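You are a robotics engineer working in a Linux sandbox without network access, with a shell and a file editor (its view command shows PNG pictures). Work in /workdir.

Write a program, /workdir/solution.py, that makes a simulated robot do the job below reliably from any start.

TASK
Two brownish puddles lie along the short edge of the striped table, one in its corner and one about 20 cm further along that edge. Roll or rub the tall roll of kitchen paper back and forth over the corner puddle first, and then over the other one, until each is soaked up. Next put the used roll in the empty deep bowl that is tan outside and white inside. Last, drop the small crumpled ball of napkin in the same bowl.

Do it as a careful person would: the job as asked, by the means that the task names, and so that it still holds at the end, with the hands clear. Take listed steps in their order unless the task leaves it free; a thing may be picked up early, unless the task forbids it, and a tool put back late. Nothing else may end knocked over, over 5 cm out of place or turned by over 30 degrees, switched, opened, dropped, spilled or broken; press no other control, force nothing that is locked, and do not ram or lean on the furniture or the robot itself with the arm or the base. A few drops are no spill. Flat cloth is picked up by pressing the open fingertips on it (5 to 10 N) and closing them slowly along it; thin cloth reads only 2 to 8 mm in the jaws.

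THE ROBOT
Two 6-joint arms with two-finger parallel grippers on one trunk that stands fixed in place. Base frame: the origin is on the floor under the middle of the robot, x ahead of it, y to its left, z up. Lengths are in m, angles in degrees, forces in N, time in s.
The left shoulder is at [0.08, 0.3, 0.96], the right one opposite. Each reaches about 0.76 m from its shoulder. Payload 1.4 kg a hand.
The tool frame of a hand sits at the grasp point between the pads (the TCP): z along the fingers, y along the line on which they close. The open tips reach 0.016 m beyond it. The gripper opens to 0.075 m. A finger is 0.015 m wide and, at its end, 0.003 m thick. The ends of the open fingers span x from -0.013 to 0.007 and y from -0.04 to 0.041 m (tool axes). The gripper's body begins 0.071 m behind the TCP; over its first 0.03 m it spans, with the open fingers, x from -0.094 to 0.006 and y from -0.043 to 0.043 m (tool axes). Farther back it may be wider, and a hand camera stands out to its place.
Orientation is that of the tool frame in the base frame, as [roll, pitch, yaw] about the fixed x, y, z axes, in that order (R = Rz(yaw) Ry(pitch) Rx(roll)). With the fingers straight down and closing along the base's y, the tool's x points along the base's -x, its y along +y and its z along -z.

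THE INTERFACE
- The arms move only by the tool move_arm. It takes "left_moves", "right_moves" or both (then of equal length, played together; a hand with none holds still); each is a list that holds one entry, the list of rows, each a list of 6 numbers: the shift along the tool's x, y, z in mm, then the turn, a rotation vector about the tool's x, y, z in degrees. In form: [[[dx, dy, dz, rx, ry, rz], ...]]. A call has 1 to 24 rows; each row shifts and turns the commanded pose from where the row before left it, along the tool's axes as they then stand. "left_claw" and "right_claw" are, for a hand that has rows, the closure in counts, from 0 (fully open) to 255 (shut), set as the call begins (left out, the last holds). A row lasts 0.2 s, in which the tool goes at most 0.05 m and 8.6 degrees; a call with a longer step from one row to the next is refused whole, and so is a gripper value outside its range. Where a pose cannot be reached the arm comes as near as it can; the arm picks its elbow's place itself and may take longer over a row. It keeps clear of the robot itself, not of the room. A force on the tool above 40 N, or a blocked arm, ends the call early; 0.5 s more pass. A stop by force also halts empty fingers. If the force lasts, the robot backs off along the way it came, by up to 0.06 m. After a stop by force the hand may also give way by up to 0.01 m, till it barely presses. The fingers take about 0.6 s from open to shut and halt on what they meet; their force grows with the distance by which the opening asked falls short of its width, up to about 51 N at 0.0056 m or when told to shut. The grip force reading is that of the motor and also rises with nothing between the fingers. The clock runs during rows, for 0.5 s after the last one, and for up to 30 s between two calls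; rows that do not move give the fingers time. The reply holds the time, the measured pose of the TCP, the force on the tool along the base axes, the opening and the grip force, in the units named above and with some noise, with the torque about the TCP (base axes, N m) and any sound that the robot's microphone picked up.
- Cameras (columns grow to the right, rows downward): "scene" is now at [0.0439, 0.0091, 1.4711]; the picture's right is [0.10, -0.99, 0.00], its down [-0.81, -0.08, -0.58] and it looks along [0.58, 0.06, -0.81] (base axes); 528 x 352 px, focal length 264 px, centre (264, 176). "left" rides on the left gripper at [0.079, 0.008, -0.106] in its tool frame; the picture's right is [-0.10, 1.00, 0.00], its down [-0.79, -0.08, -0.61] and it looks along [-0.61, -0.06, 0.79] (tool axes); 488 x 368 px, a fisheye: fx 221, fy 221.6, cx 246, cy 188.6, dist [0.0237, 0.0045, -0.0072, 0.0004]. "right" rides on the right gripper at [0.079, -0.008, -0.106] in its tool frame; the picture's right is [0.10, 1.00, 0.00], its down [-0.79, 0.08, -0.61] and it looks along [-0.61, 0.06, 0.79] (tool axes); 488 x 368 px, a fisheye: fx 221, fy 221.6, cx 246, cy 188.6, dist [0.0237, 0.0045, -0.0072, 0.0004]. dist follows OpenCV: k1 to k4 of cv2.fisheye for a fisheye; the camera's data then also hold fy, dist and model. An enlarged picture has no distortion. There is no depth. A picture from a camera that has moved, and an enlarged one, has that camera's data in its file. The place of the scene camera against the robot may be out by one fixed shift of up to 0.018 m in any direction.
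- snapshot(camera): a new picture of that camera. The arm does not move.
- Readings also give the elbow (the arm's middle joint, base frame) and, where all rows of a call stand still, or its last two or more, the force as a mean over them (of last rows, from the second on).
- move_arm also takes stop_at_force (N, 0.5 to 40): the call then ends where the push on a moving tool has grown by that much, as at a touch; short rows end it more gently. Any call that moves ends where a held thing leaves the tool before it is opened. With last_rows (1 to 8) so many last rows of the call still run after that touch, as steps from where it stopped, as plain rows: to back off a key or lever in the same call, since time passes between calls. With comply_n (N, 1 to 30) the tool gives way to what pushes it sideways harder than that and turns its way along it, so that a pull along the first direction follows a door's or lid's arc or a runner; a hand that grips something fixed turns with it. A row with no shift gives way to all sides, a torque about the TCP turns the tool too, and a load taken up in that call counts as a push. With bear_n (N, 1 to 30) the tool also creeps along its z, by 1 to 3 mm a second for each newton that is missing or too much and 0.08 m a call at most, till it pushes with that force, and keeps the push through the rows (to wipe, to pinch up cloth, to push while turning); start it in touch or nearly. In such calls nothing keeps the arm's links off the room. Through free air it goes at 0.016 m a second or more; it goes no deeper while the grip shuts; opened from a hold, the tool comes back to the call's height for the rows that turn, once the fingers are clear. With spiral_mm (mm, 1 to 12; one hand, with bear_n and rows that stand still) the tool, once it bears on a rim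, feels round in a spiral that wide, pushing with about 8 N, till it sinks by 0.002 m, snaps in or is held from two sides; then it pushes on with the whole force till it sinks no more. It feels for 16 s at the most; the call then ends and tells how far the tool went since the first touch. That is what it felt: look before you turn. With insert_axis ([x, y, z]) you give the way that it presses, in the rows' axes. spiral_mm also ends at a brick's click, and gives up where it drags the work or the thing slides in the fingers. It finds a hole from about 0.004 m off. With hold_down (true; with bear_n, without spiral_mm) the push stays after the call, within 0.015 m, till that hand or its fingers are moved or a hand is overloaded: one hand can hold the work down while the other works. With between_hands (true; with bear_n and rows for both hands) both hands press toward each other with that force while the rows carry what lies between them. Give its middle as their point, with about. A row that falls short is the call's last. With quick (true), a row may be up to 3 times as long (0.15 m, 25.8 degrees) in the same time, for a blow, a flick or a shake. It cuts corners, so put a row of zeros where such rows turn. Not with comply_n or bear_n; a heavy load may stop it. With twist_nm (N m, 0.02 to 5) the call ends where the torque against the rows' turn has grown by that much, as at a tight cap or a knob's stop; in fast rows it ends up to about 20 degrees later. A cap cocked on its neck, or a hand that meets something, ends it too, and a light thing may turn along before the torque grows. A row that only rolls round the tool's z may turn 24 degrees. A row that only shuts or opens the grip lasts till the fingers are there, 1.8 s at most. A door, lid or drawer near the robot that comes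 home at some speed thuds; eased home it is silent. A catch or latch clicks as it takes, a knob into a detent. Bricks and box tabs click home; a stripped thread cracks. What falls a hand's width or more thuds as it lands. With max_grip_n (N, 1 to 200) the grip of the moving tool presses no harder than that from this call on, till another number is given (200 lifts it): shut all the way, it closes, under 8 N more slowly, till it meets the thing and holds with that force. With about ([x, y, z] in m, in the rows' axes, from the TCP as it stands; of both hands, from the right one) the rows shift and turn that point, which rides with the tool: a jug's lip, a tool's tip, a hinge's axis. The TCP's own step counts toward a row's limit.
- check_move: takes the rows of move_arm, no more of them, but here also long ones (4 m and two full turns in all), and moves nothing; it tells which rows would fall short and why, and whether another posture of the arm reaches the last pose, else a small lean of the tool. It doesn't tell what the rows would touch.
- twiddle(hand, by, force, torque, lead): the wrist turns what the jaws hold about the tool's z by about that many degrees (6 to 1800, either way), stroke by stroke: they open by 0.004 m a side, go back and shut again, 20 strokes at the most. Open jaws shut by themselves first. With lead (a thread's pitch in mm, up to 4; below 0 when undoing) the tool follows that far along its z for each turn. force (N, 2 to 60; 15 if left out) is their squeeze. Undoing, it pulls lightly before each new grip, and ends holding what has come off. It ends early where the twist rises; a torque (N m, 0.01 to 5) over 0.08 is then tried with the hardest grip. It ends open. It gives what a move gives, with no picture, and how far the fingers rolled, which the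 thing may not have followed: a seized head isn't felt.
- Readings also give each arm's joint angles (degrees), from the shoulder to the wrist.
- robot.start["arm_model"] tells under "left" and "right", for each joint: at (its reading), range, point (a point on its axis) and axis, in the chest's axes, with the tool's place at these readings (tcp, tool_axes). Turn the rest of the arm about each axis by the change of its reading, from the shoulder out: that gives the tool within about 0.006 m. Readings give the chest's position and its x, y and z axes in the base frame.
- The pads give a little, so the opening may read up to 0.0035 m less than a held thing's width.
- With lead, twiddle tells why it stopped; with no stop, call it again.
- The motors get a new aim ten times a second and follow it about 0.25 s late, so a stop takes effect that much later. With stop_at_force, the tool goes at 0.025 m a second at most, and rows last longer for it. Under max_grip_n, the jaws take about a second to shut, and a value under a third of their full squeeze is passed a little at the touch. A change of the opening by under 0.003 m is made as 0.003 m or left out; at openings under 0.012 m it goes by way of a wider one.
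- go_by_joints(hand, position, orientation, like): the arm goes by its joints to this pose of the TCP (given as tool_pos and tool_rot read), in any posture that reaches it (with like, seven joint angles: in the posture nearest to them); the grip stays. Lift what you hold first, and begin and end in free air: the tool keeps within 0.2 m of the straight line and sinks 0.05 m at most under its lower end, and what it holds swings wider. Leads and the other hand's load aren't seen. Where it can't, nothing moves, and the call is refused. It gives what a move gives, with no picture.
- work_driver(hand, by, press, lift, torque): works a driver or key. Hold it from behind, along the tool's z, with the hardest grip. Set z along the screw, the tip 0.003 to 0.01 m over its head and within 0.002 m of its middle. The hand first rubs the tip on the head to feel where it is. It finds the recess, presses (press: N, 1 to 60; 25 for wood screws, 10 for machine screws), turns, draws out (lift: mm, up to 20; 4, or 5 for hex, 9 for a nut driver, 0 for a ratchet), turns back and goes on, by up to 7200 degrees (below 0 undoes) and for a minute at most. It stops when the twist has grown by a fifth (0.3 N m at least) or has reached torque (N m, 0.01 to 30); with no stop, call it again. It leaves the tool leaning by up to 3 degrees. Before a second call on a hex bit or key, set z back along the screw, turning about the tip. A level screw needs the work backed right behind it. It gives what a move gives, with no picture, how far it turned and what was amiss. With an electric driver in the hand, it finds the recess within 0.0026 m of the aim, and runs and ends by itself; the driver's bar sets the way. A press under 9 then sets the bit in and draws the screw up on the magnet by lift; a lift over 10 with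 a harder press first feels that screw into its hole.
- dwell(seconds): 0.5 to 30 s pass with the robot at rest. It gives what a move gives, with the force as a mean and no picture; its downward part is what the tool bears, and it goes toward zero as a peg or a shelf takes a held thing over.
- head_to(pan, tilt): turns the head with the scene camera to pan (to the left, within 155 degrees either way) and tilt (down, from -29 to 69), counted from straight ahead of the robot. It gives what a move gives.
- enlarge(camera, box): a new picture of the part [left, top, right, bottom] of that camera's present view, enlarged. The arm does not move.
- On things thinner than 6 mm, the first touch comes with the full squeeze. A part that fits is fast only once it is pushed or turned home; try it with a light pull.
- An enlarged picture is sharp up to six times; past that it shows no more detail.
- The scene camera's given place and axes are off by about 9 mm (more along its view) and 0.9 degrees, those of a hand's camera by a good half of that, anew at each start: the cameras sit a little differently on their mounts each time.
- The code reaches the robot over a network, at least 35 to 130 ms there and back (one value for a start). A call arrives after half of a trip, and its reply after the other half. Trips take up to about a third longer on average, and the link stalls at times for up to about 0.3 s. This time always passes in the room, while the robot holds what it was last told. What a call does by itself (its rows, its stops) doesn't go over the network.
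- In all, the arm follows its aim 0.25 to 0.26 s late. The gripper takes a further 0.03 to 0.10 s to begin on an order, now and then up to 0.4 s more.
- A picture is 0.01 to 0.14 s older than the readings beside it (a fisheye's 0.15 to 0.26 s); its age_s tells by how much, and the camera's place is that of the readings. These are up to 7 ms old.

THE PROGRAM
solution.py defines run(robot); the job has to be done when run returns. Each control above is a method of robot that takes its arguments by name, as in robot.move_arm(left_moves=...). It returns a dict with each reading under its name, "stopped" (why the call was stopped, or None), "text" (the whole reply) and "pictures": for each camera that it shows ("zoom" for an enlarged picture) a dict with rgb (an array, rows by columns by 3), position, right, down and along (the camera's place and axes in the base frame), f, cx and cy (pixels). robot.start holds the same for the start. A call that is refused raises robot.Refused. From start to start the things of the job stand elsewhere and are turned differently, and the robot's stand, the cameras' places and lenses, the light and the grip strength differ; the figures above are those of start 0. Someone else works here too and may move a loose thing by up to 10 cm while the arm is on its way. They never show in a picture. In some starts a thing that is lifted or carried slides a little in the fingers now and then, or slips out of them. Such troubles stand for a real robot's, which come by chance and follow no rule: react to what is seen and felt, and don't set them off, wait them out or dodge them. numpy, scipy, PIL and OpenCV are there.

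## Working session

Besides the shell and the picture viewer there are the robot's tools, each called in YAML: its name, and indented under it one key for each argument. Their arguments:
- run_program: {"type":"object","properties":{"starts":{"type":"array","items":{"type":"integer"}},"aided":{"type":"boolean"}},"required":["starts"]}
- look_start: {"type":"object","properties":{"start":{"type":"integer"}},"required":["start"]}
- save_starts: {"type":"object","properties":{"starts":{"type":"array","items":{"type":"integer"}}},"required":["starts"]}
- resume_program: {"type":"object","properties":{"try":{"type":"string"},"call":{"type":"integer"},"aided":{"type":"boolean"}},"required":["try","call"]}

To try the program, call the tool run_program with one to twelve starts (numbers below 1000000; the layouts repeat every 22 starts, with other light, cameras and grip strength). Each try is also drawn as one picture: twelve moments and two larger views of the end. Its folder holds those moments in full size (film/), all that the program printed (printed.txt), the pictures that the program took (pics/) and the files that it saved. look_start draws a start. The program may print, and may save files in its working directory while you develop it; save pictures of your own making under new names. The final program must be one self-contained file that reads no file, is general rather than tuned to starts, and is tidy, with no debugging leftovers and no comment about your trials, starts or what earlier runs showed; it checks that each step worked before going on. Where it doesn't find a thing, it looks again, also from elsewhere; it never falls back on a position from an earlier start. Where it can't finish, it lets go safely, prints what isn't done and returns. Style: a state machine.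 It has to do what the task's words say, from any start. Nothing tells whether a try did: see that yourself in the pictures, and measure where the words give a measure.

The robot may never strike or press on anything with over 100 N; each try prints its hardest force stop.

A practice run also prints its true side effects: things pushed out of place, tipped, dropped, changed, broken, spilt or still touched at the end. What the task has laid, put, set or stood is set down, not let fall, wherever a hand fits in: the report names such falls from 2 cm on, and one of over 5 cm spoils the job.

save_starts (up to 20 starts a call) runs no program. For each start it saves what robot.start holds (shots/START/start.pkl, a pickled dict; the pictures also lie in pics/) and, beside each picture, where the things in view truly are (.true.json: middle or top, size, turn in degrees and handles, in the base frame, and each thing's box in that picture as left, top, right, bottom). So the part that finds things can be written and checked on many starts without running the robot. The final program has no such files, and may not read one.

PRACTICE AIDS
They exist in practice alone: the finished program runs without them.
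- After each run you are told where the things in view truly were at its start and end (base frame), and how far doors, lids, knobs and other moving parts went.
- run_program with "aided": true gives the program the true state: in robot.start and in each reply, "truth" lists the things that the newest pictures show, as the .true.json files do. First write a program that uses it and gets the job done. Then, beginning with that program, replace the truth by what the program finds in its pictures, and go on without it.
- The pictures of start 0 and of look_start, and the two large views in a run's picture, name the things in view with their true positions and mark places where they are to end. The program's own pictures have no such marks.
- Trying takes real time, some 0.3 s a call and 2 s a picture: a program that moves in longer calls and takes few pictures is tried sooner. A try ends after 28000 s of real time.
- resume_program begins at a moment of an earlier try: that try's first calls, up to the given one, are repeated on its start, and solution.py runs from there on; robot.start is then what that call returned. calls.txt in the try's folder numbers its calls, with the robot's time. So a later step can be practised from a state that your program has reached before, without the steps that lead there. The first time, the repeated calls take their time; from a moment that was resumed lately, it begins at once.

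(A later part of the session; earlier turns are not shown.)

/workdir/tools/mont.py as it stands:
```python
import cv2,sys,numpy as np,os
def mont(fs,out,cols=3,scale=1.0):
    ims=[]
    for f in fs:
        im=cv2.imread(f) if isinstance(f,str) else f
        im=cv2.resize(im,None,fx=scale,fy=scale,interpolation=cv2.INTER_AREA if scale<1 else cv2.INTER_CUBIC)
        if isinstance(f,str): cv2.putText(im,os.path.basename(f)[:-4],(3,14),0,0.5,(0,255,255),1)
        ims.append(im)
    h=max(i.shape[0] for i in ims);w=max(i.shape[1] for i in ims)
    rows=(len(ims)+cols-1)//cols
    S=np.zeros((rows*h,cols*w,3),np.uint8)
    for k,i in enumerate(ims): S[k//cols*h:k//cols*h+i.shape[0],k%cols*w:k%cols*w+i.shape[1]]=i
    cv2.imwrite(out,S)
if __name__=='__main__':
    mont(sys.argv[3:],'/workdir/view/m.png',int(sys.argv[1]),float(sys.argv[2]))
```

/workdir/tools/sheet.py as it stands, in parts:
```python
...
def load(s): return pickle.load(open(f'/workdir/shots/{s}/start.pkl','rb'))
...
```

View /workdir/view/m.png

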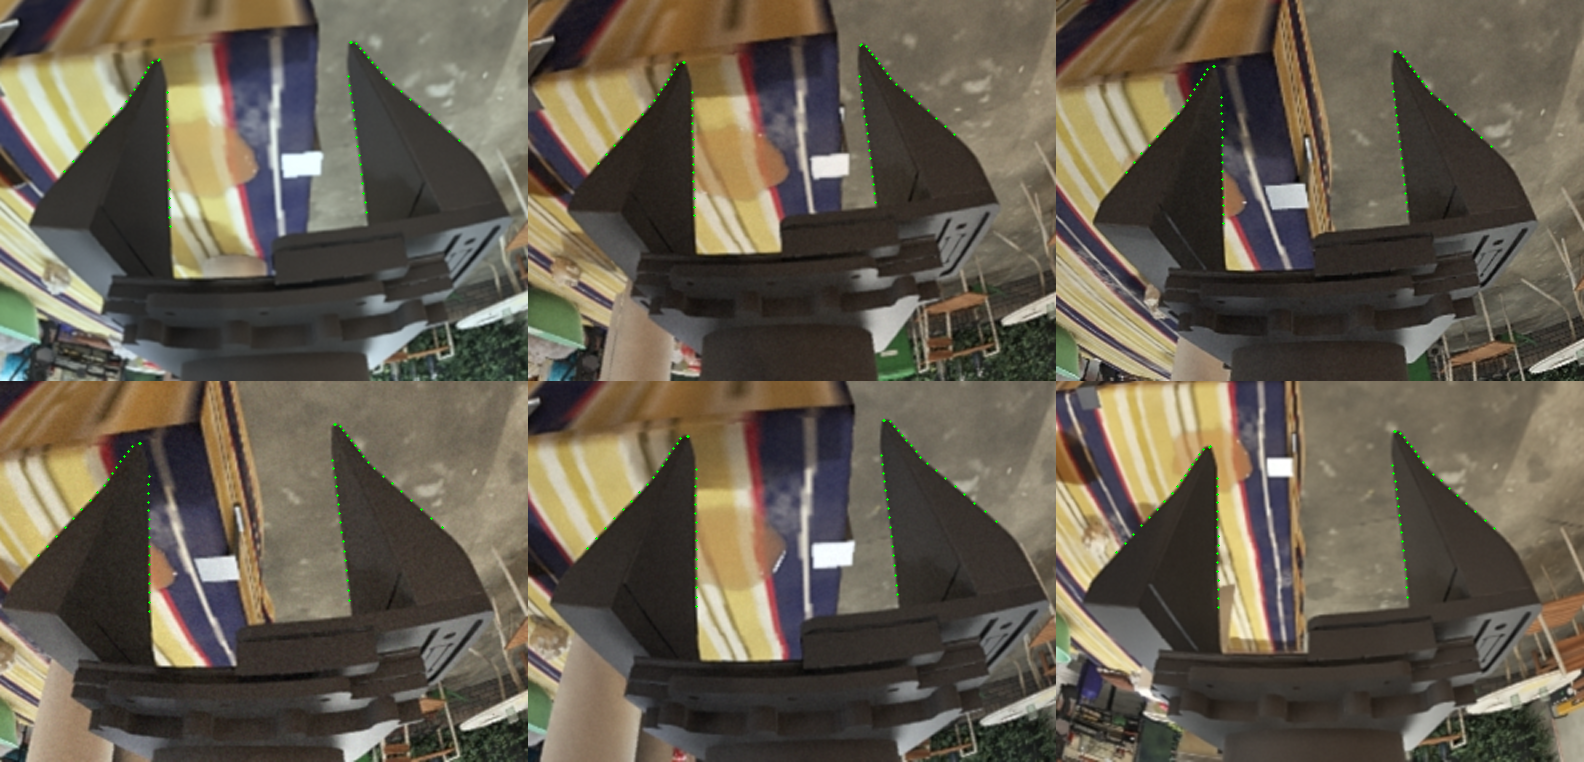

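```bash
mkdir -p /workdir/src; cd /workdir/src; cat > core.py <<'E'
import cv2
import numpy as np
from scipy.ndimage import map_coordinates
from scipy.optimize import least_squares, minimize
from scipy.spatial.transform import Rotation

UP = np.array([0.0, 0.0, 1.0])
TABLE_Z = 0.85
ROLL_RADIUS, ROLL_LENGTH, CORE_RADIUS = 0.034, 0.198, 0.016


def unit(v):
    v = np.asarray(v, float)
    return v / np.linalg.norm(v, axis=-1, keepdims=True)


def turn(rotvec_deg):
    return Rotation.from_rotvec(np.asarray(rotvec_deg, float), degrees=True).as_matrix()


def turn_of(matrix):
    return Rotation.from_matrix(matrix).as_rotvec(degrees=True)


def tool_frame(yaw, pitch, roll=0.0):
    """Tool axes for fingers that head along yaw and point pitch degrees below level."""
    level = np.array([[0.0, 0.0, 1.0], [0.0, 1.0, 0.0], [-1.0, 0.0, 0.0]])
    return turn([0, 0, yaw]) @ turn([0, pitch, 0]) @ level @ turn([0, 0, roll])


def grid(*axes):
    return np.stack(np.meshgrid(*axes, indexing="ij"), -1).reshape(-1, len(axes))


class View:
    """One picture with its camera's geometry."""

    def __init__(self, picture):
        self.rgb = np.asarray(picture["rgb"], np.float32)
        self.origin = np.array(picture["position"], float)
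        self.axes = np.column_stack([picture["right"], picture["down"], picture["along"]])
        self.focal = np.array([picture["f"], picture.get("fy", picture["f"])], float)
        self.centre = np.array([picture["cx"], picture["cy"]], float) - 0.5
        self.dist = picture["dist"] if picture.get("model") == "fisheye" else None
        self.smooth = cv2.GaussianBlur(self.rgb, (0, 0), 0.8)

    def _bend(self, angle):
        a2 = angle * angle
        k = self.dist
        return 1 + a2 * (k[0] + a2 * (k[1] + a2 * (k[2] + a2 * k[3])))

    def project(self, points):
        local = (np.asarray(points) - self.origin) @ self.axes
        if self.dist is None:
            scale = 1 / np.maximum(local[..., 2], 1e-3)
        else:
            radius = np.maximum(np.hypot(local[..., 0], local[..., 1]), 1e-9)
            angle = np.arctan2(radius, local[..., 2])
            scale = angle * self._bend(np.minimum(angle, 1.6)) / radius
        return self.centre + self.focal * local[..., :2] * scale[..., None]

    def rays(self, pixels):
        flat = (np.asarray(pixels, float) - self.centre) / self.focal
        if self.dist is None:
            local = np.concatenate([flat, np.ones_like(flat[..., :1])], -1)
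        else:
            radius = np.maximum(np.linalg.norm(flat, axis=-1, keepdims=True), 1e-9)
            angle = radius
            for _ in range(6):
                angle = radius / self._bend(angle)
            local = np.concatenate([flat / radius * np.sin(angle), np.cos(angle)], -1)
        return unit(local @ self.axes.T)

    def on_level(self, pixels, z):
        rays = self.rays(pixels)
        return self.origin + rays * ((z - self.origin[2]) / rays[..., 2:])

    def shows(self, pixels, margin=2):
        height, width = self.rgb.shape[:2]
        inside = ((pixels >= margin) & (pixels <= np.array([width, height]) - 1 - margin)).all(-1)
        if self.dist is not None:
            inside &= np.linalg.norm(pixels - self.centre, axis=-1) < 0.49 * width
        return inside

    def colours(self, pixels, image=None):
        image = self.smooth if image is None else image
        flat = np.asarray(pixels, np.float32).reshape(-1, 2)
        count = len(flat)
        padded = np.zeros((-(-count // 1024) * 1024, 2), np.float32)
        padded[:count] = flat
        found = cv2.remap(image, padded.reshape(-1, 1024, 2), None, cv2.INTER_LINEAR,
                          borderMode=cv2.BORDER_REPLICATE)
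        return found.reshape((-1,) + image.shape[2:])[:count].reshape(np.shape(pixels)[:-1] + image.shape[2:])

    def outline(self, points, outward):
        """Pixels of outline points, and unit pixel steps that lead out of the thing there."""
        pixels = self.project(points)
        return pixels, unit(self.project(points + 1e-3 * outward) - pixels)


def finger_outline():
    """Points on the open fingers' edges as the hand camera sees them, with tangents (tool frame)."""
    edges = (([[-7.4, 37.5, 13], [-24.4, 37.5, -10], [-40, 37.5, -35]], 8, 1),
             ([[7.8, 39.3, 12], [7.8, 44, -14.9], [7.8, 56.9, -46]], 8, -1),
             ([[5.1, 38.3, 16], [5.1, 39.2, 16]], 2, -1))
    points, tangents = [], []
    for side in (-1, 1):
        for corners, count, sense in edges:
            corners = np.array(corners) * [1, side, 1] / 1000
            for a, b in zip(corners[:-1], corners[1:]):
                points += [a + (b - a) * (i + 0.5) / count for i in range(count)]
                tangents += [unit(b - a) * side * sense] * count
    return np.array(points), np.array(tangents)


def camera_shift(sightings):
    """How far a hand camera sits from its given place (tool frame), from pictures of the open fingers."""
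    points, tangents = finger_outline()

    def score(shifts, reach):
        total = 0
        for view, position, axes in sightings:
            pixels = view.project(position + points @ axes.T)
            along = unit(view.project(position + (points + 1e-3 * tangents) @ axes.T) - pixels)
            out = reach * np.column_stack([-along[:, 1], along[:, 0]])
            moved = view.project(position + (points - shifts[:, None]) @ axes.T)
            light = view.smooth.max(2) + 10
            total = total + np.tanh(3 * np.log(view.colours(moved + out, light)
                                               / view.colours(moved - out, light))).mean(1)
        return total / len(sightings)

    shifts = grid(np.arange(-15, 16, 1.5), np.arange(-10, 11, 1.0), np.arange(-18, 19, 1.5)) / 1000
    best = shifts[np.argmax(score(shifts, 2.0))]
    shifts = best + grid(*[np.arange(-2, 2.1, 0.25)] * 3) / 1000
    scores = score(shifts, 0.6)
    return shifts[scores >= np.quantile(scores, 0.995)].mean(0)


class Arm:
    """One arm: keeps track of its commanded pose and turns poses into rows."""

    def __init__(self, robot, side):
        self.robot, self.side = robot, side
        self.read(robot.start)
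        self.aim, self.aim_axes = self.position, self.axes
        model = robot.start["arm_model"][side]
        chest = np.array(robot.start["chest position"])
        joints = [0, 1, 3, 4, 5, 6]
        self.home = np.array(model["at"])[joints]
        self.limits = np.array(model["range"], float)[joints]
        self.limits[2, 0] = 16.0
        self.pivots = np.array(model["point"])[joints] + chest
        self.pivot_axes = unit(np.array(model["axis"])[joints])
        self.home_tcp = np.array(model["tcp"]) + chest
        self.home_axes = Rotation.from_matrix(np.array(model["tool_axes"]).T).as_matrix()
        self.shift = np.zeros(3)

    def read(self, reply):
        self.reply = reply
        self.position = np.array(reply[self.side + "_tool_pos"])
        self.axes = Rotation.from_euler("xyz", reply[self.side + "_tool_rot"], degrees=True).as_matrix()
        self.force = np.array(reply[self.side + "_ft_force"])
        self.gap = reply[self.side + "_finger_gap"]

    def heading(self, point):
        """Yaw of the arm's plane when it reaches for a point."""
        way = np.asarray(point)[:2] - self.pivots[0, :2]
        return float(np.degrees(np.arctan2(way[1], way[0])))

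    def forward(self, angles):
        rotation, offset, pivots, axes = np.eye(3), np.zeros(3), [], []
        turns = turn(self.pivot_axes * (angles - self.home)[:, None])
        for pivot, axis, step in zip(self.pivots, self.pivot_axes, turns):
            pivots.append(rotation @ pivot + offset)
            axes.append(rotation @ axis)
            offset = offset + rotation @ (pivot - step @ pivot)
            rotation = rotation @ step
        return rotation @ self.home_tcp + offset, rotation @ self.home_axes, np.array(pivots), np.array(axes)

    def reaches(self, position, axes):
        angles = np.array([0.0, 30.0, 90.0, 0.0, 90.0, 0.0])
        for _ in range(40):
            tcp, tool, pivots, pivot_axes = self.forward(angles)
            error = np.r_[position - tcp, 0.2 * np.radians(turn_of(axes @ tool.T))]
            if np.linalg.norm(error) < 5e-4:
                return True
            jacobian = np.vstack([np.cross(pivot_axes, tcp - pivots).T, 0.2 * pivot_axes.T])
            step = jacobian.T @ np.linalg.solve(jacobian @ jacobian.T + 1e-4 * np.eye(6), error)
            step *= min(1.0, 0.4 / np.abs(step).max())
            angles = np.clip(angles + np.degrees(step), *self.limits.T)
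        return False

    def follow(self, poses, step=0.035, angle=7.0, claw=None, **options):
        """Commands the tool through poses on straight lines; returns why it was stopped, or None."""
        rows = []
        position, axes = self.aim, self.aim_axes
        for goal, goal_axes in poses:
            way, swing = np.asarray(goal) - position, turn_of(axes.T @ goal_axes)
            count = max(1, int(np.ceil(max(np.linalg.norm(way) / step, np.linalg.norm(swing) / angle))))
            for _ in range(count):
                row = np.r_[1000 * axes.T @ way, swing] / count
                position, axes = position + way / count, axes @ turn(swing / count)
                rows.append((row.tolist(), position, axes))
        if claw is not None:
            options[self.side + "_claw"] = int(claw)
        for first in range(0, len(rows), 24):
            part = rows[first:first + 24]
            options[self.side + "_moves"] = [[row for row, _, _ in part]]
            self.read(self.robot.move_arm(**options))
            if self.reply["stopped"]:
                self.aim, self.aim_axes = self.position, self.axes
                return self.reply["stopped"]
            _, self.aim, self.aim_axes = part[-1]
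        return None

    def move(self, position, axes=None, **options):
        return self.follow([(position, self.aim_axes if axes is None else axes)], **options)

    def settle(self, position, axes, tolerance=0.001, tries=3):
        """Makes up for the soft joints till the measured pose is the wanted one."""
        for _ in range(tries):
            miss = position - self.position
            if np.linalg.norm(miss) < tolerance:
                break
            self.move(self.aim + 0.9 * miss, axes)

    def grip(self, claw, **options):
        return self.follow([(self.aim, self.aim_axes)] * 4, claw=claw, **options)

    def look(self):
        view = View(self.robot.snapshot(camera=self.side)["pictures"][self.side])
        view.origin = view.origin + self.axes @ self.shift
        return view
E
cat > dev.py <<'E'

import pickle
def truth(robot_reply):
    return {t['name']: t for t in robot_reply['truth']}
def show(tag, arm):
    print(f"{tag:14s} t={arm.reply['time_s']} stop={arm.reply['stopped']} p={arm.position.round(4)} err={((arm.position-arm.aim)*1000).round(1)} rot={turn_of(arm.axes@arm.aim_axes.T).round(1)} F={arm.force} gap={arm.gap} gf={arm.reply[arm.side+'_finger_force']}", arm.reply.get('sound',''))
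def zoom_at(robot, P, k, c=None):
    c = c or View(robot.snapshot(camera='scene')['pictures']['scene'])
    u, v = c.project(P)
    w, h = 528/k, 352/k
    l = np.clip(u-w/2, 0, 528-w); t = np.clip(v-h/2, 0, 352-h)
    return robot.enlarge(camera='scene', box=[int(l), int(t), int(l+w), int(t+h)])
E
cat > exp1.py <<'E'
def run(robot):
    T = truth(robot.start); arm = Arm(robot, 'left'); D = {'truth': T, 'start': {k: v for k, v in robot.start.items()}}
    roll = np.array(T['kitchen roll']['centre'])
    yaw = arm.heading(roll); u = turn([0, 0, yaw])[:, 0]
    g = np.r_[roll[:2], 1.01]
    pitch = max([p for p in range(-5, 51, 5) if arm.reaches(g, tool_frame(yaw, p))], default=-5)
    arm.move(np.r_[arm.aim[:2], 1.06]); arm.move([0.33, 0.42, 1.08], tool_frame(25, 50))
    robot.head_to(pan=4, tilt=48)
    D['scene'] = robot.snapshot(camera='scene')['pictures']['scene']; c = View(D['scene'])
    D['wide'] = zoom_at(robot, np.array([0.6, 0.03, 0.9]), 1.9, c)['pictures']['zoom']
    for k, name in (('roll', 'kitchen roll'), ('napkin', 'crumpled napkin'), ('bowl', 'enamel bowl')):
        D[k] = zoom_at(robot, np.array(T[name]['centre']), 6 if k == 'napkin' else 4, c)['pictures']['zoom']
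    D['puddles'] = zoom_at(robot, np.array(T['enamel bowl']['centre'])+[-.07, .27, -.065], 3, c)['pictures']['zoom']
    D['hand'] = []
    R = tool_frame(yaw, pitch)
    for d in (0.12, 0.065):
        arm.move(g-u*d, R); arm.move(g-u*d, R); show('near', arm)
        r = robot.snapshot(camera='left')
        D['hand'].append((r['pictures']['left'], arm.position, arm.axes, truth(r)))
    D['pitch'] = pitch
    pickle.dump(D, open('data.pkl', 'wb'))
E
cat > /workdir/tools/build.sh <<'E'
#!/bin/bash
cd /workdir/src; cat "$@" > /workdir/solution.py; python3 -m py_compile /workdir/solution.py
E
chmod +x /workdir/tools/build.sh; /workdir/tools/build.sh core.py dev.py exp1.py
```

```text
(no output)
```

run_program:
  starts: [0,1,2,3,4,5,6,7,8,9,10]
  aided: true

```text
start 0: the program ran to its end; ended at 10 s after 15 calls; force stops 0; side effects: none; picture: runs/006_start0/film.png
truly, at the start (base frame, m): kitchen roll middle [0.679, 0.254, 0.949], turned 12.0 degrees; enamel bowl middle [0.54, -0.13, 0.915], turned -90.0 degrees; crumpled napkin middle [0.723, 0.008, 0.87], turned -10.0 degrees; dough crate middle [0.625, -0.395, 0.896], turned -86.0 degrees; dough crate lid middle [0.625, -0.395, 0.945], turned -86.0 degrees; striped cloth middle [0.628, -0.39, 0.946], its own corners [[0.397, -0.237, 0.933], [0.433, -0.57, 0.925], [0.843, -0.539, 0.928], [0.814, -0.223, 0.908]], 92% lying open
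truly, at the end (base frame, m): kitchen roll middle [0.679, 0.254, 0.949], turned 12.0 degrees; enamel bowl middle [0.54, -0.13, 0.915], turned -90.0 degrees; crumpled napkin middle [0.723, 0.008, 0.87], turned -10.0 degrees; dough crate middle [0.625, -0.395, 0.896], turned -86.0 degrees; dough crate lid middle [0.625, -0.395, 0.945], turned -86.0 degrees; striped cloth middle [0.628, -0.39, 0.946], its own corners [[0.397, -0.237, 0.933], [0.433, -0.57, 0.925], [0.843, -0.539, 0.928], [0.814, -0.223, 0.908]], 92% lying open; red storage box latch middle [0.973, 0.187, 0.996], turned to -0.0 degrees (shut 0.0, open 80.0)
truly, parts that move: red storage box latch turns from 0 (shut) to 80 (open) degrees: -0 at the start, -0 to -0 on the way, -0 at the end
near           t=7.9 stop=None p=[0.5534 0.2652 0.9564] err=[ -5.9   2.3 -53.6] rot=[-0.1  0.3  0.5] F=[-5.  -0.2  0.2] gap=0.075 gf=0.0 
near           t=9.6 stop=None p=[0.6111 0.2609 0.9599] err=[ -3.1   2.1 -50.1] rot=[-0.1 -0.6  0.4] F=[-6.2 -0.3 -1.1] gap=0.075 gf=0.1

start 1: the program ran to its end; ended at 11 s after 15 calls; force stops 0; side effects: none; picture: runs/006_start1/film.png
truly, at the start (base frame, m): kitchen roll middle [0.709, 0.099, 0.949], turned -30.0 degrees; enamel bowl middle [0.54, -0.13, 0.915], turned -90.0 degrees; crumpled napkin middle [0.691, -0.03, 0.87], turned -158.0 degrees; dough crate middle [0.625, -0.395, 0.896], turned -86.0 degrees; dough crate lid middle [0.625, -0.395, 0.945], turned -86.0 degrees; striped cloth middle [0.628, -0.39, 0.946], its own corners [[0.397, -0.237, 0.933], [0.433, -0.57, 0.925], [0.843, -0.539, 0.928], [0.814, -0.223, 0.908]], 92% lying open
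truly, at the end (base frame, m): kitchen roll middle [0.709, 0.099, 0.949], turned -30.0 degrees; enamel bowl middle [0.54, -0.13, 0.915], turned -90.0 degrees; crumpled napkin middle [0.691, -0.03, 0.87], turned -158.0 degrees; red storage box latch middle [0.973, 0.187, 0.996], turned to -0.0 degrees (shut 0.0, open 80.0); dough crate middle [0.625, -0.395, 0.896], turned -86.0 degrees; dough crate lid middle [0.625, -0.395, 0.945], turned -86.0 degrees; striped cloth middle [0.628, -0.39, 0.946], its own corners [[0.397, -0.237, 0.933], [0.433, -0.57, 0.925], [0.843, -0.539, 0.928], [0.814, -0.223, 0.908]], 92% lying open
truly, parts that move: red storage box latch turns from 0 (shut) to 80 (open) degrees: -0 at the start, -0 to -0 on the way, -0 at the end
near           t=8.8 stop=None p=[0.591  0.1372 0.958 ] err=[ -3.4   2.7 -52. ] rot=[-0.   0.2  0.7] F=[-3.1  1.4  1.4] gap=0.0749 gf=0.1 
near           t=10.6 stop=None p=[0.6454 0.1199 0.9624] err=[ -1.5   1.7 -47.6] rot=[-0.2 -0.7  0.7] F=[-5.7  1.9  0. ] gap=0.0749 gf=0.2

start 2: the program ran to its end; ended at 11 s after 15 calls; force stops 0; side effects: none; picture: runs/006_start2/film.png
truly, at the start (base frame, m): kitchen roll middle [0.733, 0.137, 0.949], turned 65.0 degrees; enamel bowl middle [0.54, -0.18, 0.915], turned -90.0 degrees; crumpled napkin middle [0.639, 0.122, 0.87], turned -43.0 degrees; dough crate middle [0.625, -0.445, 0.896], turned -86.0 degrees; dough crate lid middle [0.625, -0.445, 0.945], turned -86.0 degrees; striped cloth middle [0.628, -0.44, 0.946], its own corners [[0.397, -0.287, 0.933], [0.433, -0.62, 0.925], [0.843, -0.589, 0.928], [0.814, -0.273, 0.908]], 92% lying open
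truly, at the end (base frame, m): kitchen roll middle [0.733, 0.137, 0.949], turned 65.0 degrees; enamel bowl middle [0.54, -0.18, 0.915], turned -90.0 degrees; crumpled napkin middle [0.639, 0.122, 0.87], turned -43.0 degrees; red storage box latch middle [0.973, 0.137, 0.996], turned to -0.0 degrees (shut 0.0, open 80.0); dough crate middle [0.625, -0.445, 0.896], turned -86.0 degrees; dough crate lid middle [0.625, -0.445, 0.945], turned -86.0 degrees; striped cloth middle [0.628, -0.44, 0.946], its own corners [[0.397, -0.287, 0.933], [0.433, -0.62, 0.925], [0.843, -0.589, 0.928], [0.814, -0.273, 0.908]], 92% lying open
truly, parts that move: red storage box latch turns from 0 (shut) to 80 (open) degrees: -0 at the start, -0 to -0 on the way, -0 at the end
near           t=8.8 stop=None p=[0.6117 0.1674 0.9626] err=[ -4.7   2.2 -47.4] rot=[-0.1  0.   0.6] F=[-5.3  1.   0.8] gap=0.075 gf=0.2 
near           t=10.5 stop=None p=[0.6672 0.1536 0.968 ] err=[ -2.6   1.3 -42. ] rot=[-0.3 -0.9  0.6] F=[-6.   1.7 -1. ] gap=0.075 gf=0.0

start 3: the program ran to its end; ended at 11 s after 15 calls; force stops 0; side effects: none; picture: runs/006_start3/film.png
truly, at the start (base frame, m): kitchen roll middle [0.604, 0.133, 0.949], turned 99.0 degrees; enamel bowl middle [0.54, -0.18, 0.915], turned -90.0 degrees; crumpled napkin middle [0.641, -0.016, 0.87], turned 104.0 degrees; dough crate middle [0.625, -0.445, 0.896], turned -86.0 degrees; striped cloth middle [0.627, -0.439, 0.946], its own corners [[0.396, -0.29, 0.926], [0.431, -0.621, 0.93], [0.844, -0.589, 0.931], [0.815, -0.274, 0.907]], 92% lying open
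truly, at the end (base frame, m): kitchen roll middle [0.604, 0.133, 0.949], turned 99.0 degrees; enamel bowl middle [0.54, -0.18, 0.915], turned -90.0 degrees; crumpled napkin middle [0.641, -0.016, 0.87], turned 104.0 degrees; dough crate middle [0.625, -0.445, 0.896], turned -86.0 degrees; striped cloth middle [0.627, -0.439, 0.946], its own corners [[0.396, -0.29, 0.926], [0.431, -0.621, 0.93], [0.844, -0.589, 0.931], [0.815, -0.273, 0.907]], 92% lying open; red storage box latch middle [0.973, 0.137, 0.996], turned to -0.0 degrees (shut 0.0, open 80.0)
truly, parts that move: red storage box latch turns from 0 (shut) to 80 (open) degrees: -0 at the start, -0 to -0 on the way, -0 at the end
near           t=8.6 stop=None p=[0.4823 0.1728 0.9587] err=[ -7.    4.6 -51.3] rot=[0.  0.1 0.7] F=[-4.1  2.5 -0.5] gap=0.075 gf=0.1 
near           t=10.6 stop=None p=[0.5409 0.1556 0.9632] err=[ -1.    3.5 -46.8] rot=[-0.2 -0.8  0.6] F=[-5.7  2.2 -1.5] gap=0.075 gf=0.1

start 4: the program ran to its end; ended at 10 s after 15 calls; force stops 0; side effects: none; picture: runs/006_start4/film.png
truly, at the start (base frame, m): kitchen roll middle [0.581, 0.142, 0.949], turned 99.0 degrees; enamel bowl middle [0.54, -0.13, 0.915], turned -90.0 degrees; crumpled napkin middle [0.626, 0.034, 0.87], turned 95.0 degrees; dough crate middle [0.625, -0.395, 0.896], turned -86.0 degrees; dough crate lid middle [0.625, -0.395, 0.945], turned -86.0 degrees; striped cloth middle [0.628, -0.39, 0.946], its own corners [[0.397, -0.237, 0.933], [0.433, -0.57, 0.925], [0.843, -0.539, 0.928], [0.814, -0.223, 0.908]], 92% lying open
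truly, at the end (base frame, m): kitchen roll middle [0.581, 0.142, 0.949], turned 99.0 degrees; enamel bowl middle [0.54, -0.13, 0.915], turned -90.0 degrees; crumpled napkin middle [0.626, 0.034, 0.87], turned 95.0 degrees; dough crate middle [0.625, -0.395, 0.896], turned -86.0 degrees; dough crate lid middle [0.625, -0.395, 0.945], turned -86.0 degrees; striped cloth middle [0.628, -0.39, 0.946], its own corners [[0.397, -0.237, 0.933], [0.433, -0.57, 0.925], [0.843, -0.539, 0.928], [0.814, -0.223, 0.908]], 92% lying open
near           t=8.4 stop=None p=[0.4626 0.1792 0.9597] err=[ -3.6   2.4 -50.3] rot=[0.2 0.1 0.6] F=[-4.1  1.4 -0.1] gap=0.0749 gf=0.2 
near           t=10.3 stop=None p=[0.5179 0.1623 0.9643] err=[ -0.9   1.4 -45.7] rot=[-0.1 -0.8  0.5] F=[-4.8  1.5 -0.5] gap=0.0749 gf=0.0

start 5: the program ran to its end; ended at 10 s after 15 calls; force stops 0; side effects: none; picture: runs/006_start5/film.png
truly, at the start (base frame, m): kitchen roll middle [0.625, 0.139, 0.949], turned 132.0 degrees; enamel bowl middle [0.49, -0.18, 0.915], turned -90.0 degrees; crumpled napkin middle [0.563, 0.007, 0.87], turned 159.0 degrees; striped cloth middle [0.578, -0.44, 0.946], its own corners [[0.347, -0.287, 0.933], [0.383, -0.62, 0.925], [0.793, -0.589, 0.928], [0.764, -0.273, 0.908]], 92% lying open; dough crate middle [0.575, -0.445, 0.896], turned -86.0 degrees
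truly, at the end (base frame, m): kitchen roll middle [0.625, 0.139, 0.949], turned 132.0 degrees; enamel bowl middle [0.49, -0.18, 0.915], turned -90.0 degrees; crumpled napkin middle [0.563, 0.007, 0.87], turned 159.0 degrees; striped cloth middle [0.578, -0.44, 0.946], its own corners [[0.347, -0.287, 0.933], [0.383, -0.62, 0.925], [0.793, -0.589, 0.928], [0.764, -0.273, 0.908]], 92% lying open; red storage box latch middle [0.923, 0.137, 0.996], turned to -0.0 degrees (shut 0.0, open 80.0); dough crate middle [0.575, -0.445, 0.896], turned -86.0 degrees
truly, parts that move: red storage box latch turns from 0 (shut) to 80 (open) degrees: -0 at the start, -0 to -0 on the way, -0 at the end
near           t=7.7 stop=None p=[0.5049 0.1739 0.9805] err=[ -4.7   2.  -29.5] rot=[0.3 0.4 0.5] F=[-4.5  0.5 -1.7] gap=0.075 gf=0.1 
near           t=9.5 stop=None p=[0.5607 0.1575 0.9829] err=[ -1.8   0.7 -27.1] rot=[-0.  -0.4  0.6] F=[-5.6  1.4 -1.6] gap=0.075 gf=0.1

start 6: the program ran to its end; ended at 11 s after 15 calls; force stops 0; side effects: none; picture: runs/006_start6/film.png
truly, at the start (base frame, m): kitchen roll middle [0.751, 0.14, 0.949], turned 3.0 degrees; enamel bowl middle [0.54, -0.18, 0.915], turned -90.0 degrees; crumpled napkin middle [0.629, 0.028, 0.87], turned -52.0 degrees; dough crate middle [0.625, -0.445, 0.896], turned -86.0 degrees; dough crate lid middle [0.625, -0.445, 0.945], turned -86.0 degrees; striped cloth middle [0.628, -0.44, 0.946], its own corners [[0.397, -0.287, 0.933], [0.433, -0.62, 0.925], [0.843, -0.589, 0.928], [0.814, -0.273, 0.908]], 92% lying open
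truly, at the end (base frame, m): kitchen roll middle [0.751, 0.14, 0.949], turned 3.0 degrees; enamel bowl middle [0.54, -0.18, 0.915], turned -90.0 degrees; crumpled napkin middle [0.629, 0.028, 0.87], turned -52.0 degrees; red storage box latch middle [0.973, 0.137, 0.996], turned to -0.0 degrees (shut 0.0, open 80.0); dough crate middle [0.625, -0.445, 0.896], turned -86.0 degrees; dough crate lid middle [0.625, -0.445, 0.945], turned -86.0 degrees; striped cloth middle [0.628, -0.44, 0.946], its own corners [[0.397, -0.287, 0.933], [0.433, -0.62, 0.925], [0.843, -0.589, 0.928], [0.814, -0.273, 0.907]], 92% lying open; red storage box lid middle [1.122, 0.172, 0.992], turned to -0.0 degrees (shut 0.0, open 110.0)
truly, parts that move: red storage box latch turns from 0 (shut) to 80 (open) degrees: -0 at the start, -0 to -0 on the way, -0 at the end; red storage box lid turns from 0 (shut) to 110 (open) degrees: -0 at the start, -0 to -0 on the way, -0 at the end
near           t=8.9 stop=None p=[0.63   0.1714 0.959 ] err=[ -4.1   4.4 -51. ] rot=[-0.1  0.2  0.5] F=[-4.9  1.1  0.2] gap=0.0749 gf=0.1 
near           t=10.7 stop=None p=[0.6863 0.1576 0.9652] err=[ -1.4   3.  -44.8] rot=[-0.3 -0.9  0.4] F=[-6.6  1.4  0.1] gap=0.0749 gf=0.0

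start 7: the program ran to its end; ended at 10 s after 15 calls; force stops 0; side effects: none; picture: runs/006_start7/film.png
truly, at the start (base frame, m): kitchen roll middle [0.635, 0.199, 0.949], turned -46.0 degrees; enamel bowl middle [0.49, -0.18, 0.915], turned -90.0 degrees; crumpled napkin middle [0.623, -0.13, 0.87], turned -84.0 degrees; striped cloth middle [0.578, -0.44, 0.946], its own corners [[0.347, -0.287, 0.933], [0.383, -0.62, 0.925], [0.793, -0.589, 0.928], [0.764, -0.273, 0.908]], 92% lying open; dough crate middle [0.575, -0.445, 0.896], turned -86.0 degrees
truly, at the end (base frame, m): kitchen roll middle [0.635, 0.199, 0.949], turned -46.0 degrees; enamel bowl middle [0.49, -0.18, 0.915], turned -90.0 degrees; crumpled napkin middle [0.623, -0.13, 0.87], turned -84.0 degrees; striped cloth middle [0.578, -0.44, 0.946], its own corners [[0.347, -0.287, 0.933], [0.383, -0.62, 0.925], [0.793, -0.589, 0.928], [0.764, -0.273, 0.908]], 92% lying open; red storage box latch middle [0.923, 0.137, 0.996], turned to -0.0 degrees (shut 0.0, open 80.0); dough crate middle [0.575, -0.445, 0.896], turned -86.0 degrees
truly, parts that move: red storage box latch turns from 0 (shut) to 80 (open) degrees: -0 at the start, -0 to -0 on the way, -0 at the end
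near           t=8.1 stop=None p=[0.514  0.2216 0.9856] err=[ -2.8   1.8 -24.4] rot=[0.  0.  0.5] F=[-3.9 -0.1 -1.8] gap=0.075 gf=0.0 
near           t=10.1 stop=None p=[0.5711 0.2113 0.9887] err=[  0.1   1.  -21.3] rot=[-0.  -0.7  0.5] F=[-6.6  1.4 -2.4] gap=0.075 gf=0.1

start 8: the program ran to its end; ended at 10 s after 15 calls; force stops 0; side effects: none; picture: runs/006_start8/film.png
truly, at the start (base frame, m): kitchen roll middle [0.623, 0.163, 0.949], turned 138.0 degrees; enamel bowl middle [0.49, -0.13, 0.915], turned -90.0 degrees; crumpled napkin middle [0.592, 0.028, 0.87], turned 19.0 degrees; striped cloth middle [0.578, -0.39, 0.946], its own corners [[0.347, -0.237, 0.933], [0.383, -0.57, 0.925], [0.793, -0.539, 0.928], [0.764, -0.223, 0.908]], 92% lying open; dough crate middle [0.575, -0.395, 0.896], turned -86.0 degrees
truly, at the end (base frame, m): kitchen roll middle [0.623, 0.163, 0.949], turned 138.0 degrees; enamel bowl middle [0.49, -0.13, 0.915], turned -90.0 degrees; crumpled napkin middle [0.592, 0.028, 0.87], turned 19.0 degrees; striped cloth middle [0.578, -0.39, 0.946], its own corners [[0.347, -0.237, 0.933], [0.383, -0.57, 0.925], [0.793, -0.539, 0.928], [0.764, -0.223, 0.908]], 92% lying open; red storage box latch middle [0.923, 0.187, 0.996], turned to -0.0 degrees (shut 0.0, open 80.0); dough crate middle [0.575, -0.395, 0.896], turned -86.0 degrees
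truly, parts that move: red storage box latch turns from 0 (shut) to 80 (open) degrees: -0 at the start, -0 to -0 on the way, -0 at the end
near           t=8.0 stop=None p=[0.5016 0.1923 0.9828] err=[ -4.8   0.9 -27.2] rot=[0.2 0.3 0.5] F=[-4.3  2.1 -1.1] gap=0.075 gf=0.0 
near           t=9.9 stop=None p=[0.5583 0.1785 0.9865] err=[ -1.5   0.1 -23.5] rot=[ 0.  -0.6  0.6] F=[-5.3  0.6 -2.5] gap=0.075 gf=0.0

start 9: the program ran to its end; ended at 12 s after 15 calls; force stops 0; side effects: none; picture: runs/006_start9/film.png
truly, at the start (base frame, m): kitchen roll middle [0.78, 0.105, 0.949], turned -36.0 degrees; enamel bowl middle [0.59, -0.18, 0.915], turned -90.0 degrees; crumpled napkin middle [0.698, -0.006, 0.87], turned -132.0 degrees; dough crate middle [0.675, -0.445, 0.896], turned -86.0 degrees; dough crate lid middle [0.675, -0.445, 0.945], turned -86.0 degrees; striped cloth middle [0.678, -0.44, 0.946], its own corners [[0.447, -0.287, 0.933], [0.483, -0.62, 0.925], [0.893, -0.589, 0.928], [0.864, -0.273, 0.908]], 92% lying open
truly, at the end (base frame, m): kitchen roll middle [0.78, 0.105, 0.949], turned -36.0 degrees; enamel bowl middle [0.59, -0.18, 0.915], turned -90.0 degrees; crumpled napkin middle [0.698, -0.006, 0.87], turned -132.0 degrees; red storage box latch middle [1.023, 0.137, 0.996], turned to -0.0 degrees (shut 0.0, open 80.0); dough crate middle [0.675, -0.445, 0.896], turned -86.0 degrees; dough crate lid middle [0.675, -0.445, 0.945], turned -86.0 degrees; striped cloth middle [0.678, -0.44, 0.946], its own corners [[0.447, -0.287, 0.933], [0.483, -0.62, 0.925], [0.893, -0.589, 0.928], [0.864, -0.273, 0.908]], 92% lying open
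truly, parts that move: red storage box latch turns from 0 (shut) to 80 (open) degrees: -0 at the start, -0 to -0 on the way, -0 at the end
near           t=9.6 stop=None p=[0.6614 0.1403 0.9672] err=[ -2.8   3.9 -42.8] rot=[-0.  -0.2  0.4] F=[-4.8  1.7  2.2] gap=0.0749 gf=0.1 
near           t=11.6 stop=None p=[0.7156 0.1251 0.9721] err=[ -1.7   3.1 -37.9] rot=[-0.3 -1.2  0.4] F=[-6.   2.4  1.2] gap=0.0749 gf=0.0

start 10: the program ran to its end; ended at 12 s after 15 calls; force stops 0; side effects: none; picture: runs/006_start10/film.png
truly, at the start (base frame, m): kitchen roll middle [0.793, 0.126, 0.949], turned -104.0 degrees; enamel bowl middle [0.59, -0.13, 0.915], turned -90.0 degrees; crumpled napkin middle [0.758, -0.059, 0.87], turned 177.0 degrees; dough crate middle [0.675, -0.395, 0.896], turned -86.0 degrees; dough crate lid middle [0.675, -0.395, 0.945], turned -86.0 degrees; striped cloth middle [0.678, -0.39, 0.946], its own corners [[0.447, -0.237, 0.933], [0.483, -0.57, 0.925], [0.893, -0.539, 0.928], [0.864, -0.223, 0.908]], 92% lying open
truly, at the end (base frame, m): kitchen roll middle [0.793, 0.126, 0.949], turned -104.0 degrees; enamel bowl middle [0.59, -0.13, 0.915], turned -90.0 degrees; crumpled napkin middle [0.758, -0.059, 0.87], turned 177.0 degrees; red storage box latch middle [1.023, 0.187, 0.996], turned to -0.0 degrees (shut 0.0, open 80.0); dough crate middle [0.675, -0.395, 0.896], turned -86.0 degrees; dough crate lid middle [0.675, -0.395, 0.945], turned -86.0 degrees; striped cloth middle [0.678, -0.39, 0.946], its own corners [[0.447, -0.237, 0.933], [0.483, -0.57, 0.925], [0.893, -0.539, 0.928], [0.864, -0.223, 0.908]], 92% lying open
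truly, parts that move: red storage box latch turns from 0 (shut) to 80 (open) degrees: -0 at the start, -0 to -0 on the way, -0 at the end
near           t=9.7 stop=None p=[0.6725 0.1573 0.9608] err=[ -3.8   3.6 -49.2] rot=[ 0.  -0.   0.5] F=[-3.9  0.6  1.3] gap=0.0751 gf=0.1 
near           t=11.6 stop=None p=[0.7283 0.1437 0.9685] err=[ -1.5   2.7 -41.5] rot=[-0.2 -0.9  0.6] F=[-6.7  1.5  0.8] gap=0.0751 gf=0.1
```

```bash
cd /workdir; ls runs/006_start0 runs/006_start0/pics | grep -v json | tr '\n' ' '; python3 tools/mont.py 4 0.8 runs/006_start{0,1,2,3,4,5,6,7,8,9,10}/pics/015_left.png; python3 - <<'E'
import pickle,sys
sys.path.insert(0,'/workdir/src')
from core import *
D=pickle.load(open('/workdir/runs/006_start0/data.pkl','rb'))
class R: start=D['start']
a=Arm(R,'left')
print(a.reaches(np.r_[a.aim[:2],1.06],a.axes),a.reaches(np.array([0.33, 0.42, 1.08]), tool_frame(25, 50)))
E
```

```text
runs/006_start0: calls.txt data.pkl film film.png pics printed.txt solution.py  runs/006_start0/pics: 000_left.png 000_right.png 000_scene.png 004_scene.png 005_zoom.png 006_zoom.png 007_zoom.png 008_zoom.png 009_zoom.png 012_left.png 016_left.png False True[ WARN:0@0.009] global loadsave.cpp:275 findDecoder imread_('runs/006_start0/pics/015_left.png'): can't open/read file: check file path/integrity
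Traceback (most recent call last):
  File "/workdir/tools/mont.py", line 15, in <module>
    mont(sys.argv[3:],'/workdir/view/m.png',int(sys.argv[1]),float(sys.argv[2]))
    ~~~~^^^^^^^^^^^^^^^^^^^^^^^^^^^^^^^^^^^^^^^^^^^^^^^^^^^^^^^^^^^^^^^^^^^^^^^^
  File "/workdir/tools/mont.py", line 6, in mont
    im=cv2.resize(im,None,fx=scale,fy=scale,interpolation=cv2.INTER_AREA if scale<1 else cv2.INTER_CUBIC)
cv2.error: OpenCV(4.12.0) /io/opencv/modules/imgproc/src/resize.cpp:4208: error: (-215:Assertion failed) !ssize.empty() in function 'resize'
```

View /workdir/view/m.png

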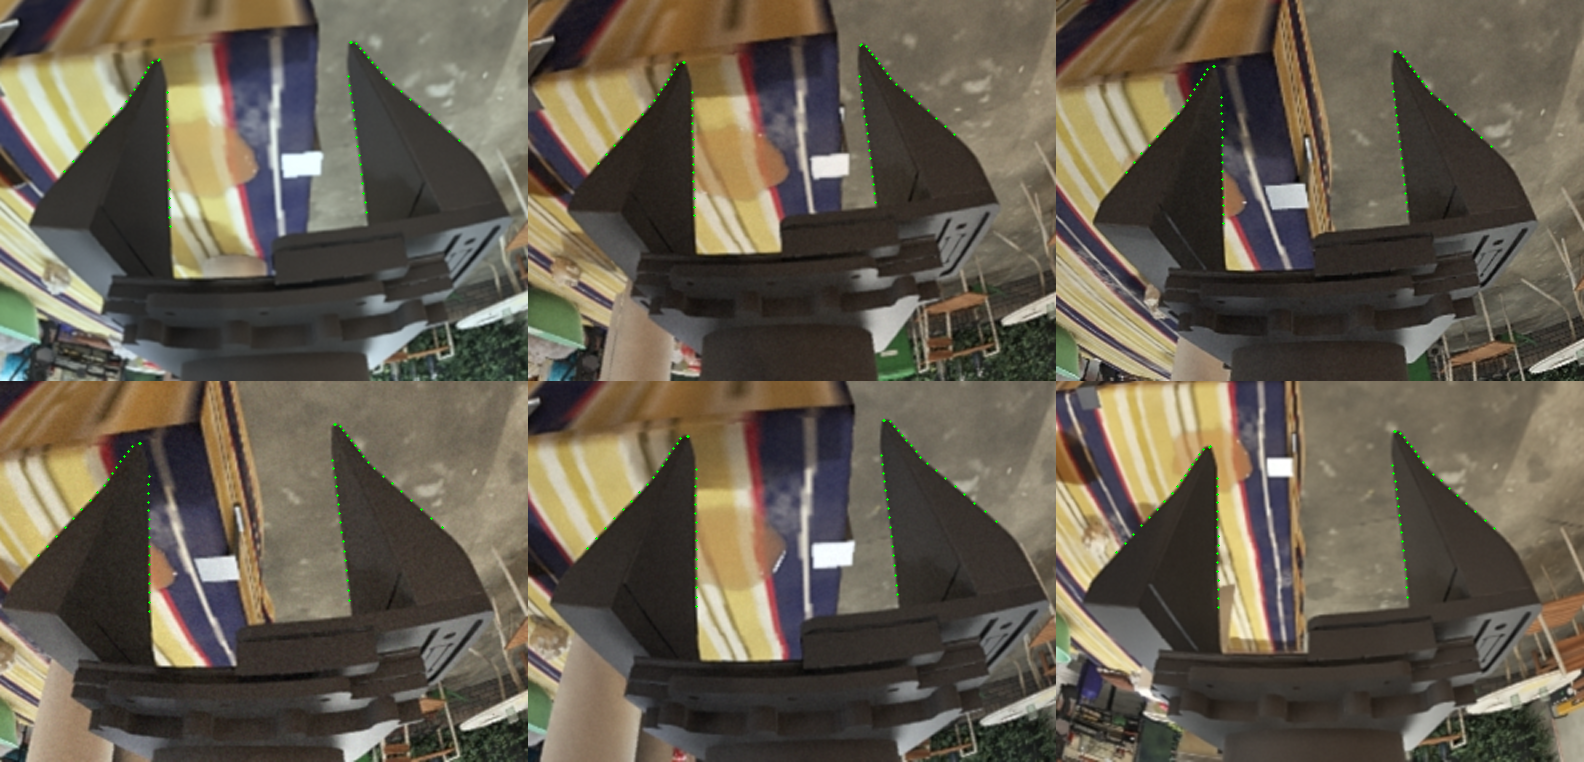

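```bash
cd /workdir; python3 tools/mont.py 4 0.8 runs/006_start{0,1,2,3,4,5,6,7,8,9,10}/pics/016_left.png; cp view/m.png view/m1.png;  python3 tools/mont.py 3 1 runs/006_start{1,3,5,7,9,10}/pics/005_zoom.png
```

```text
(no output)
```

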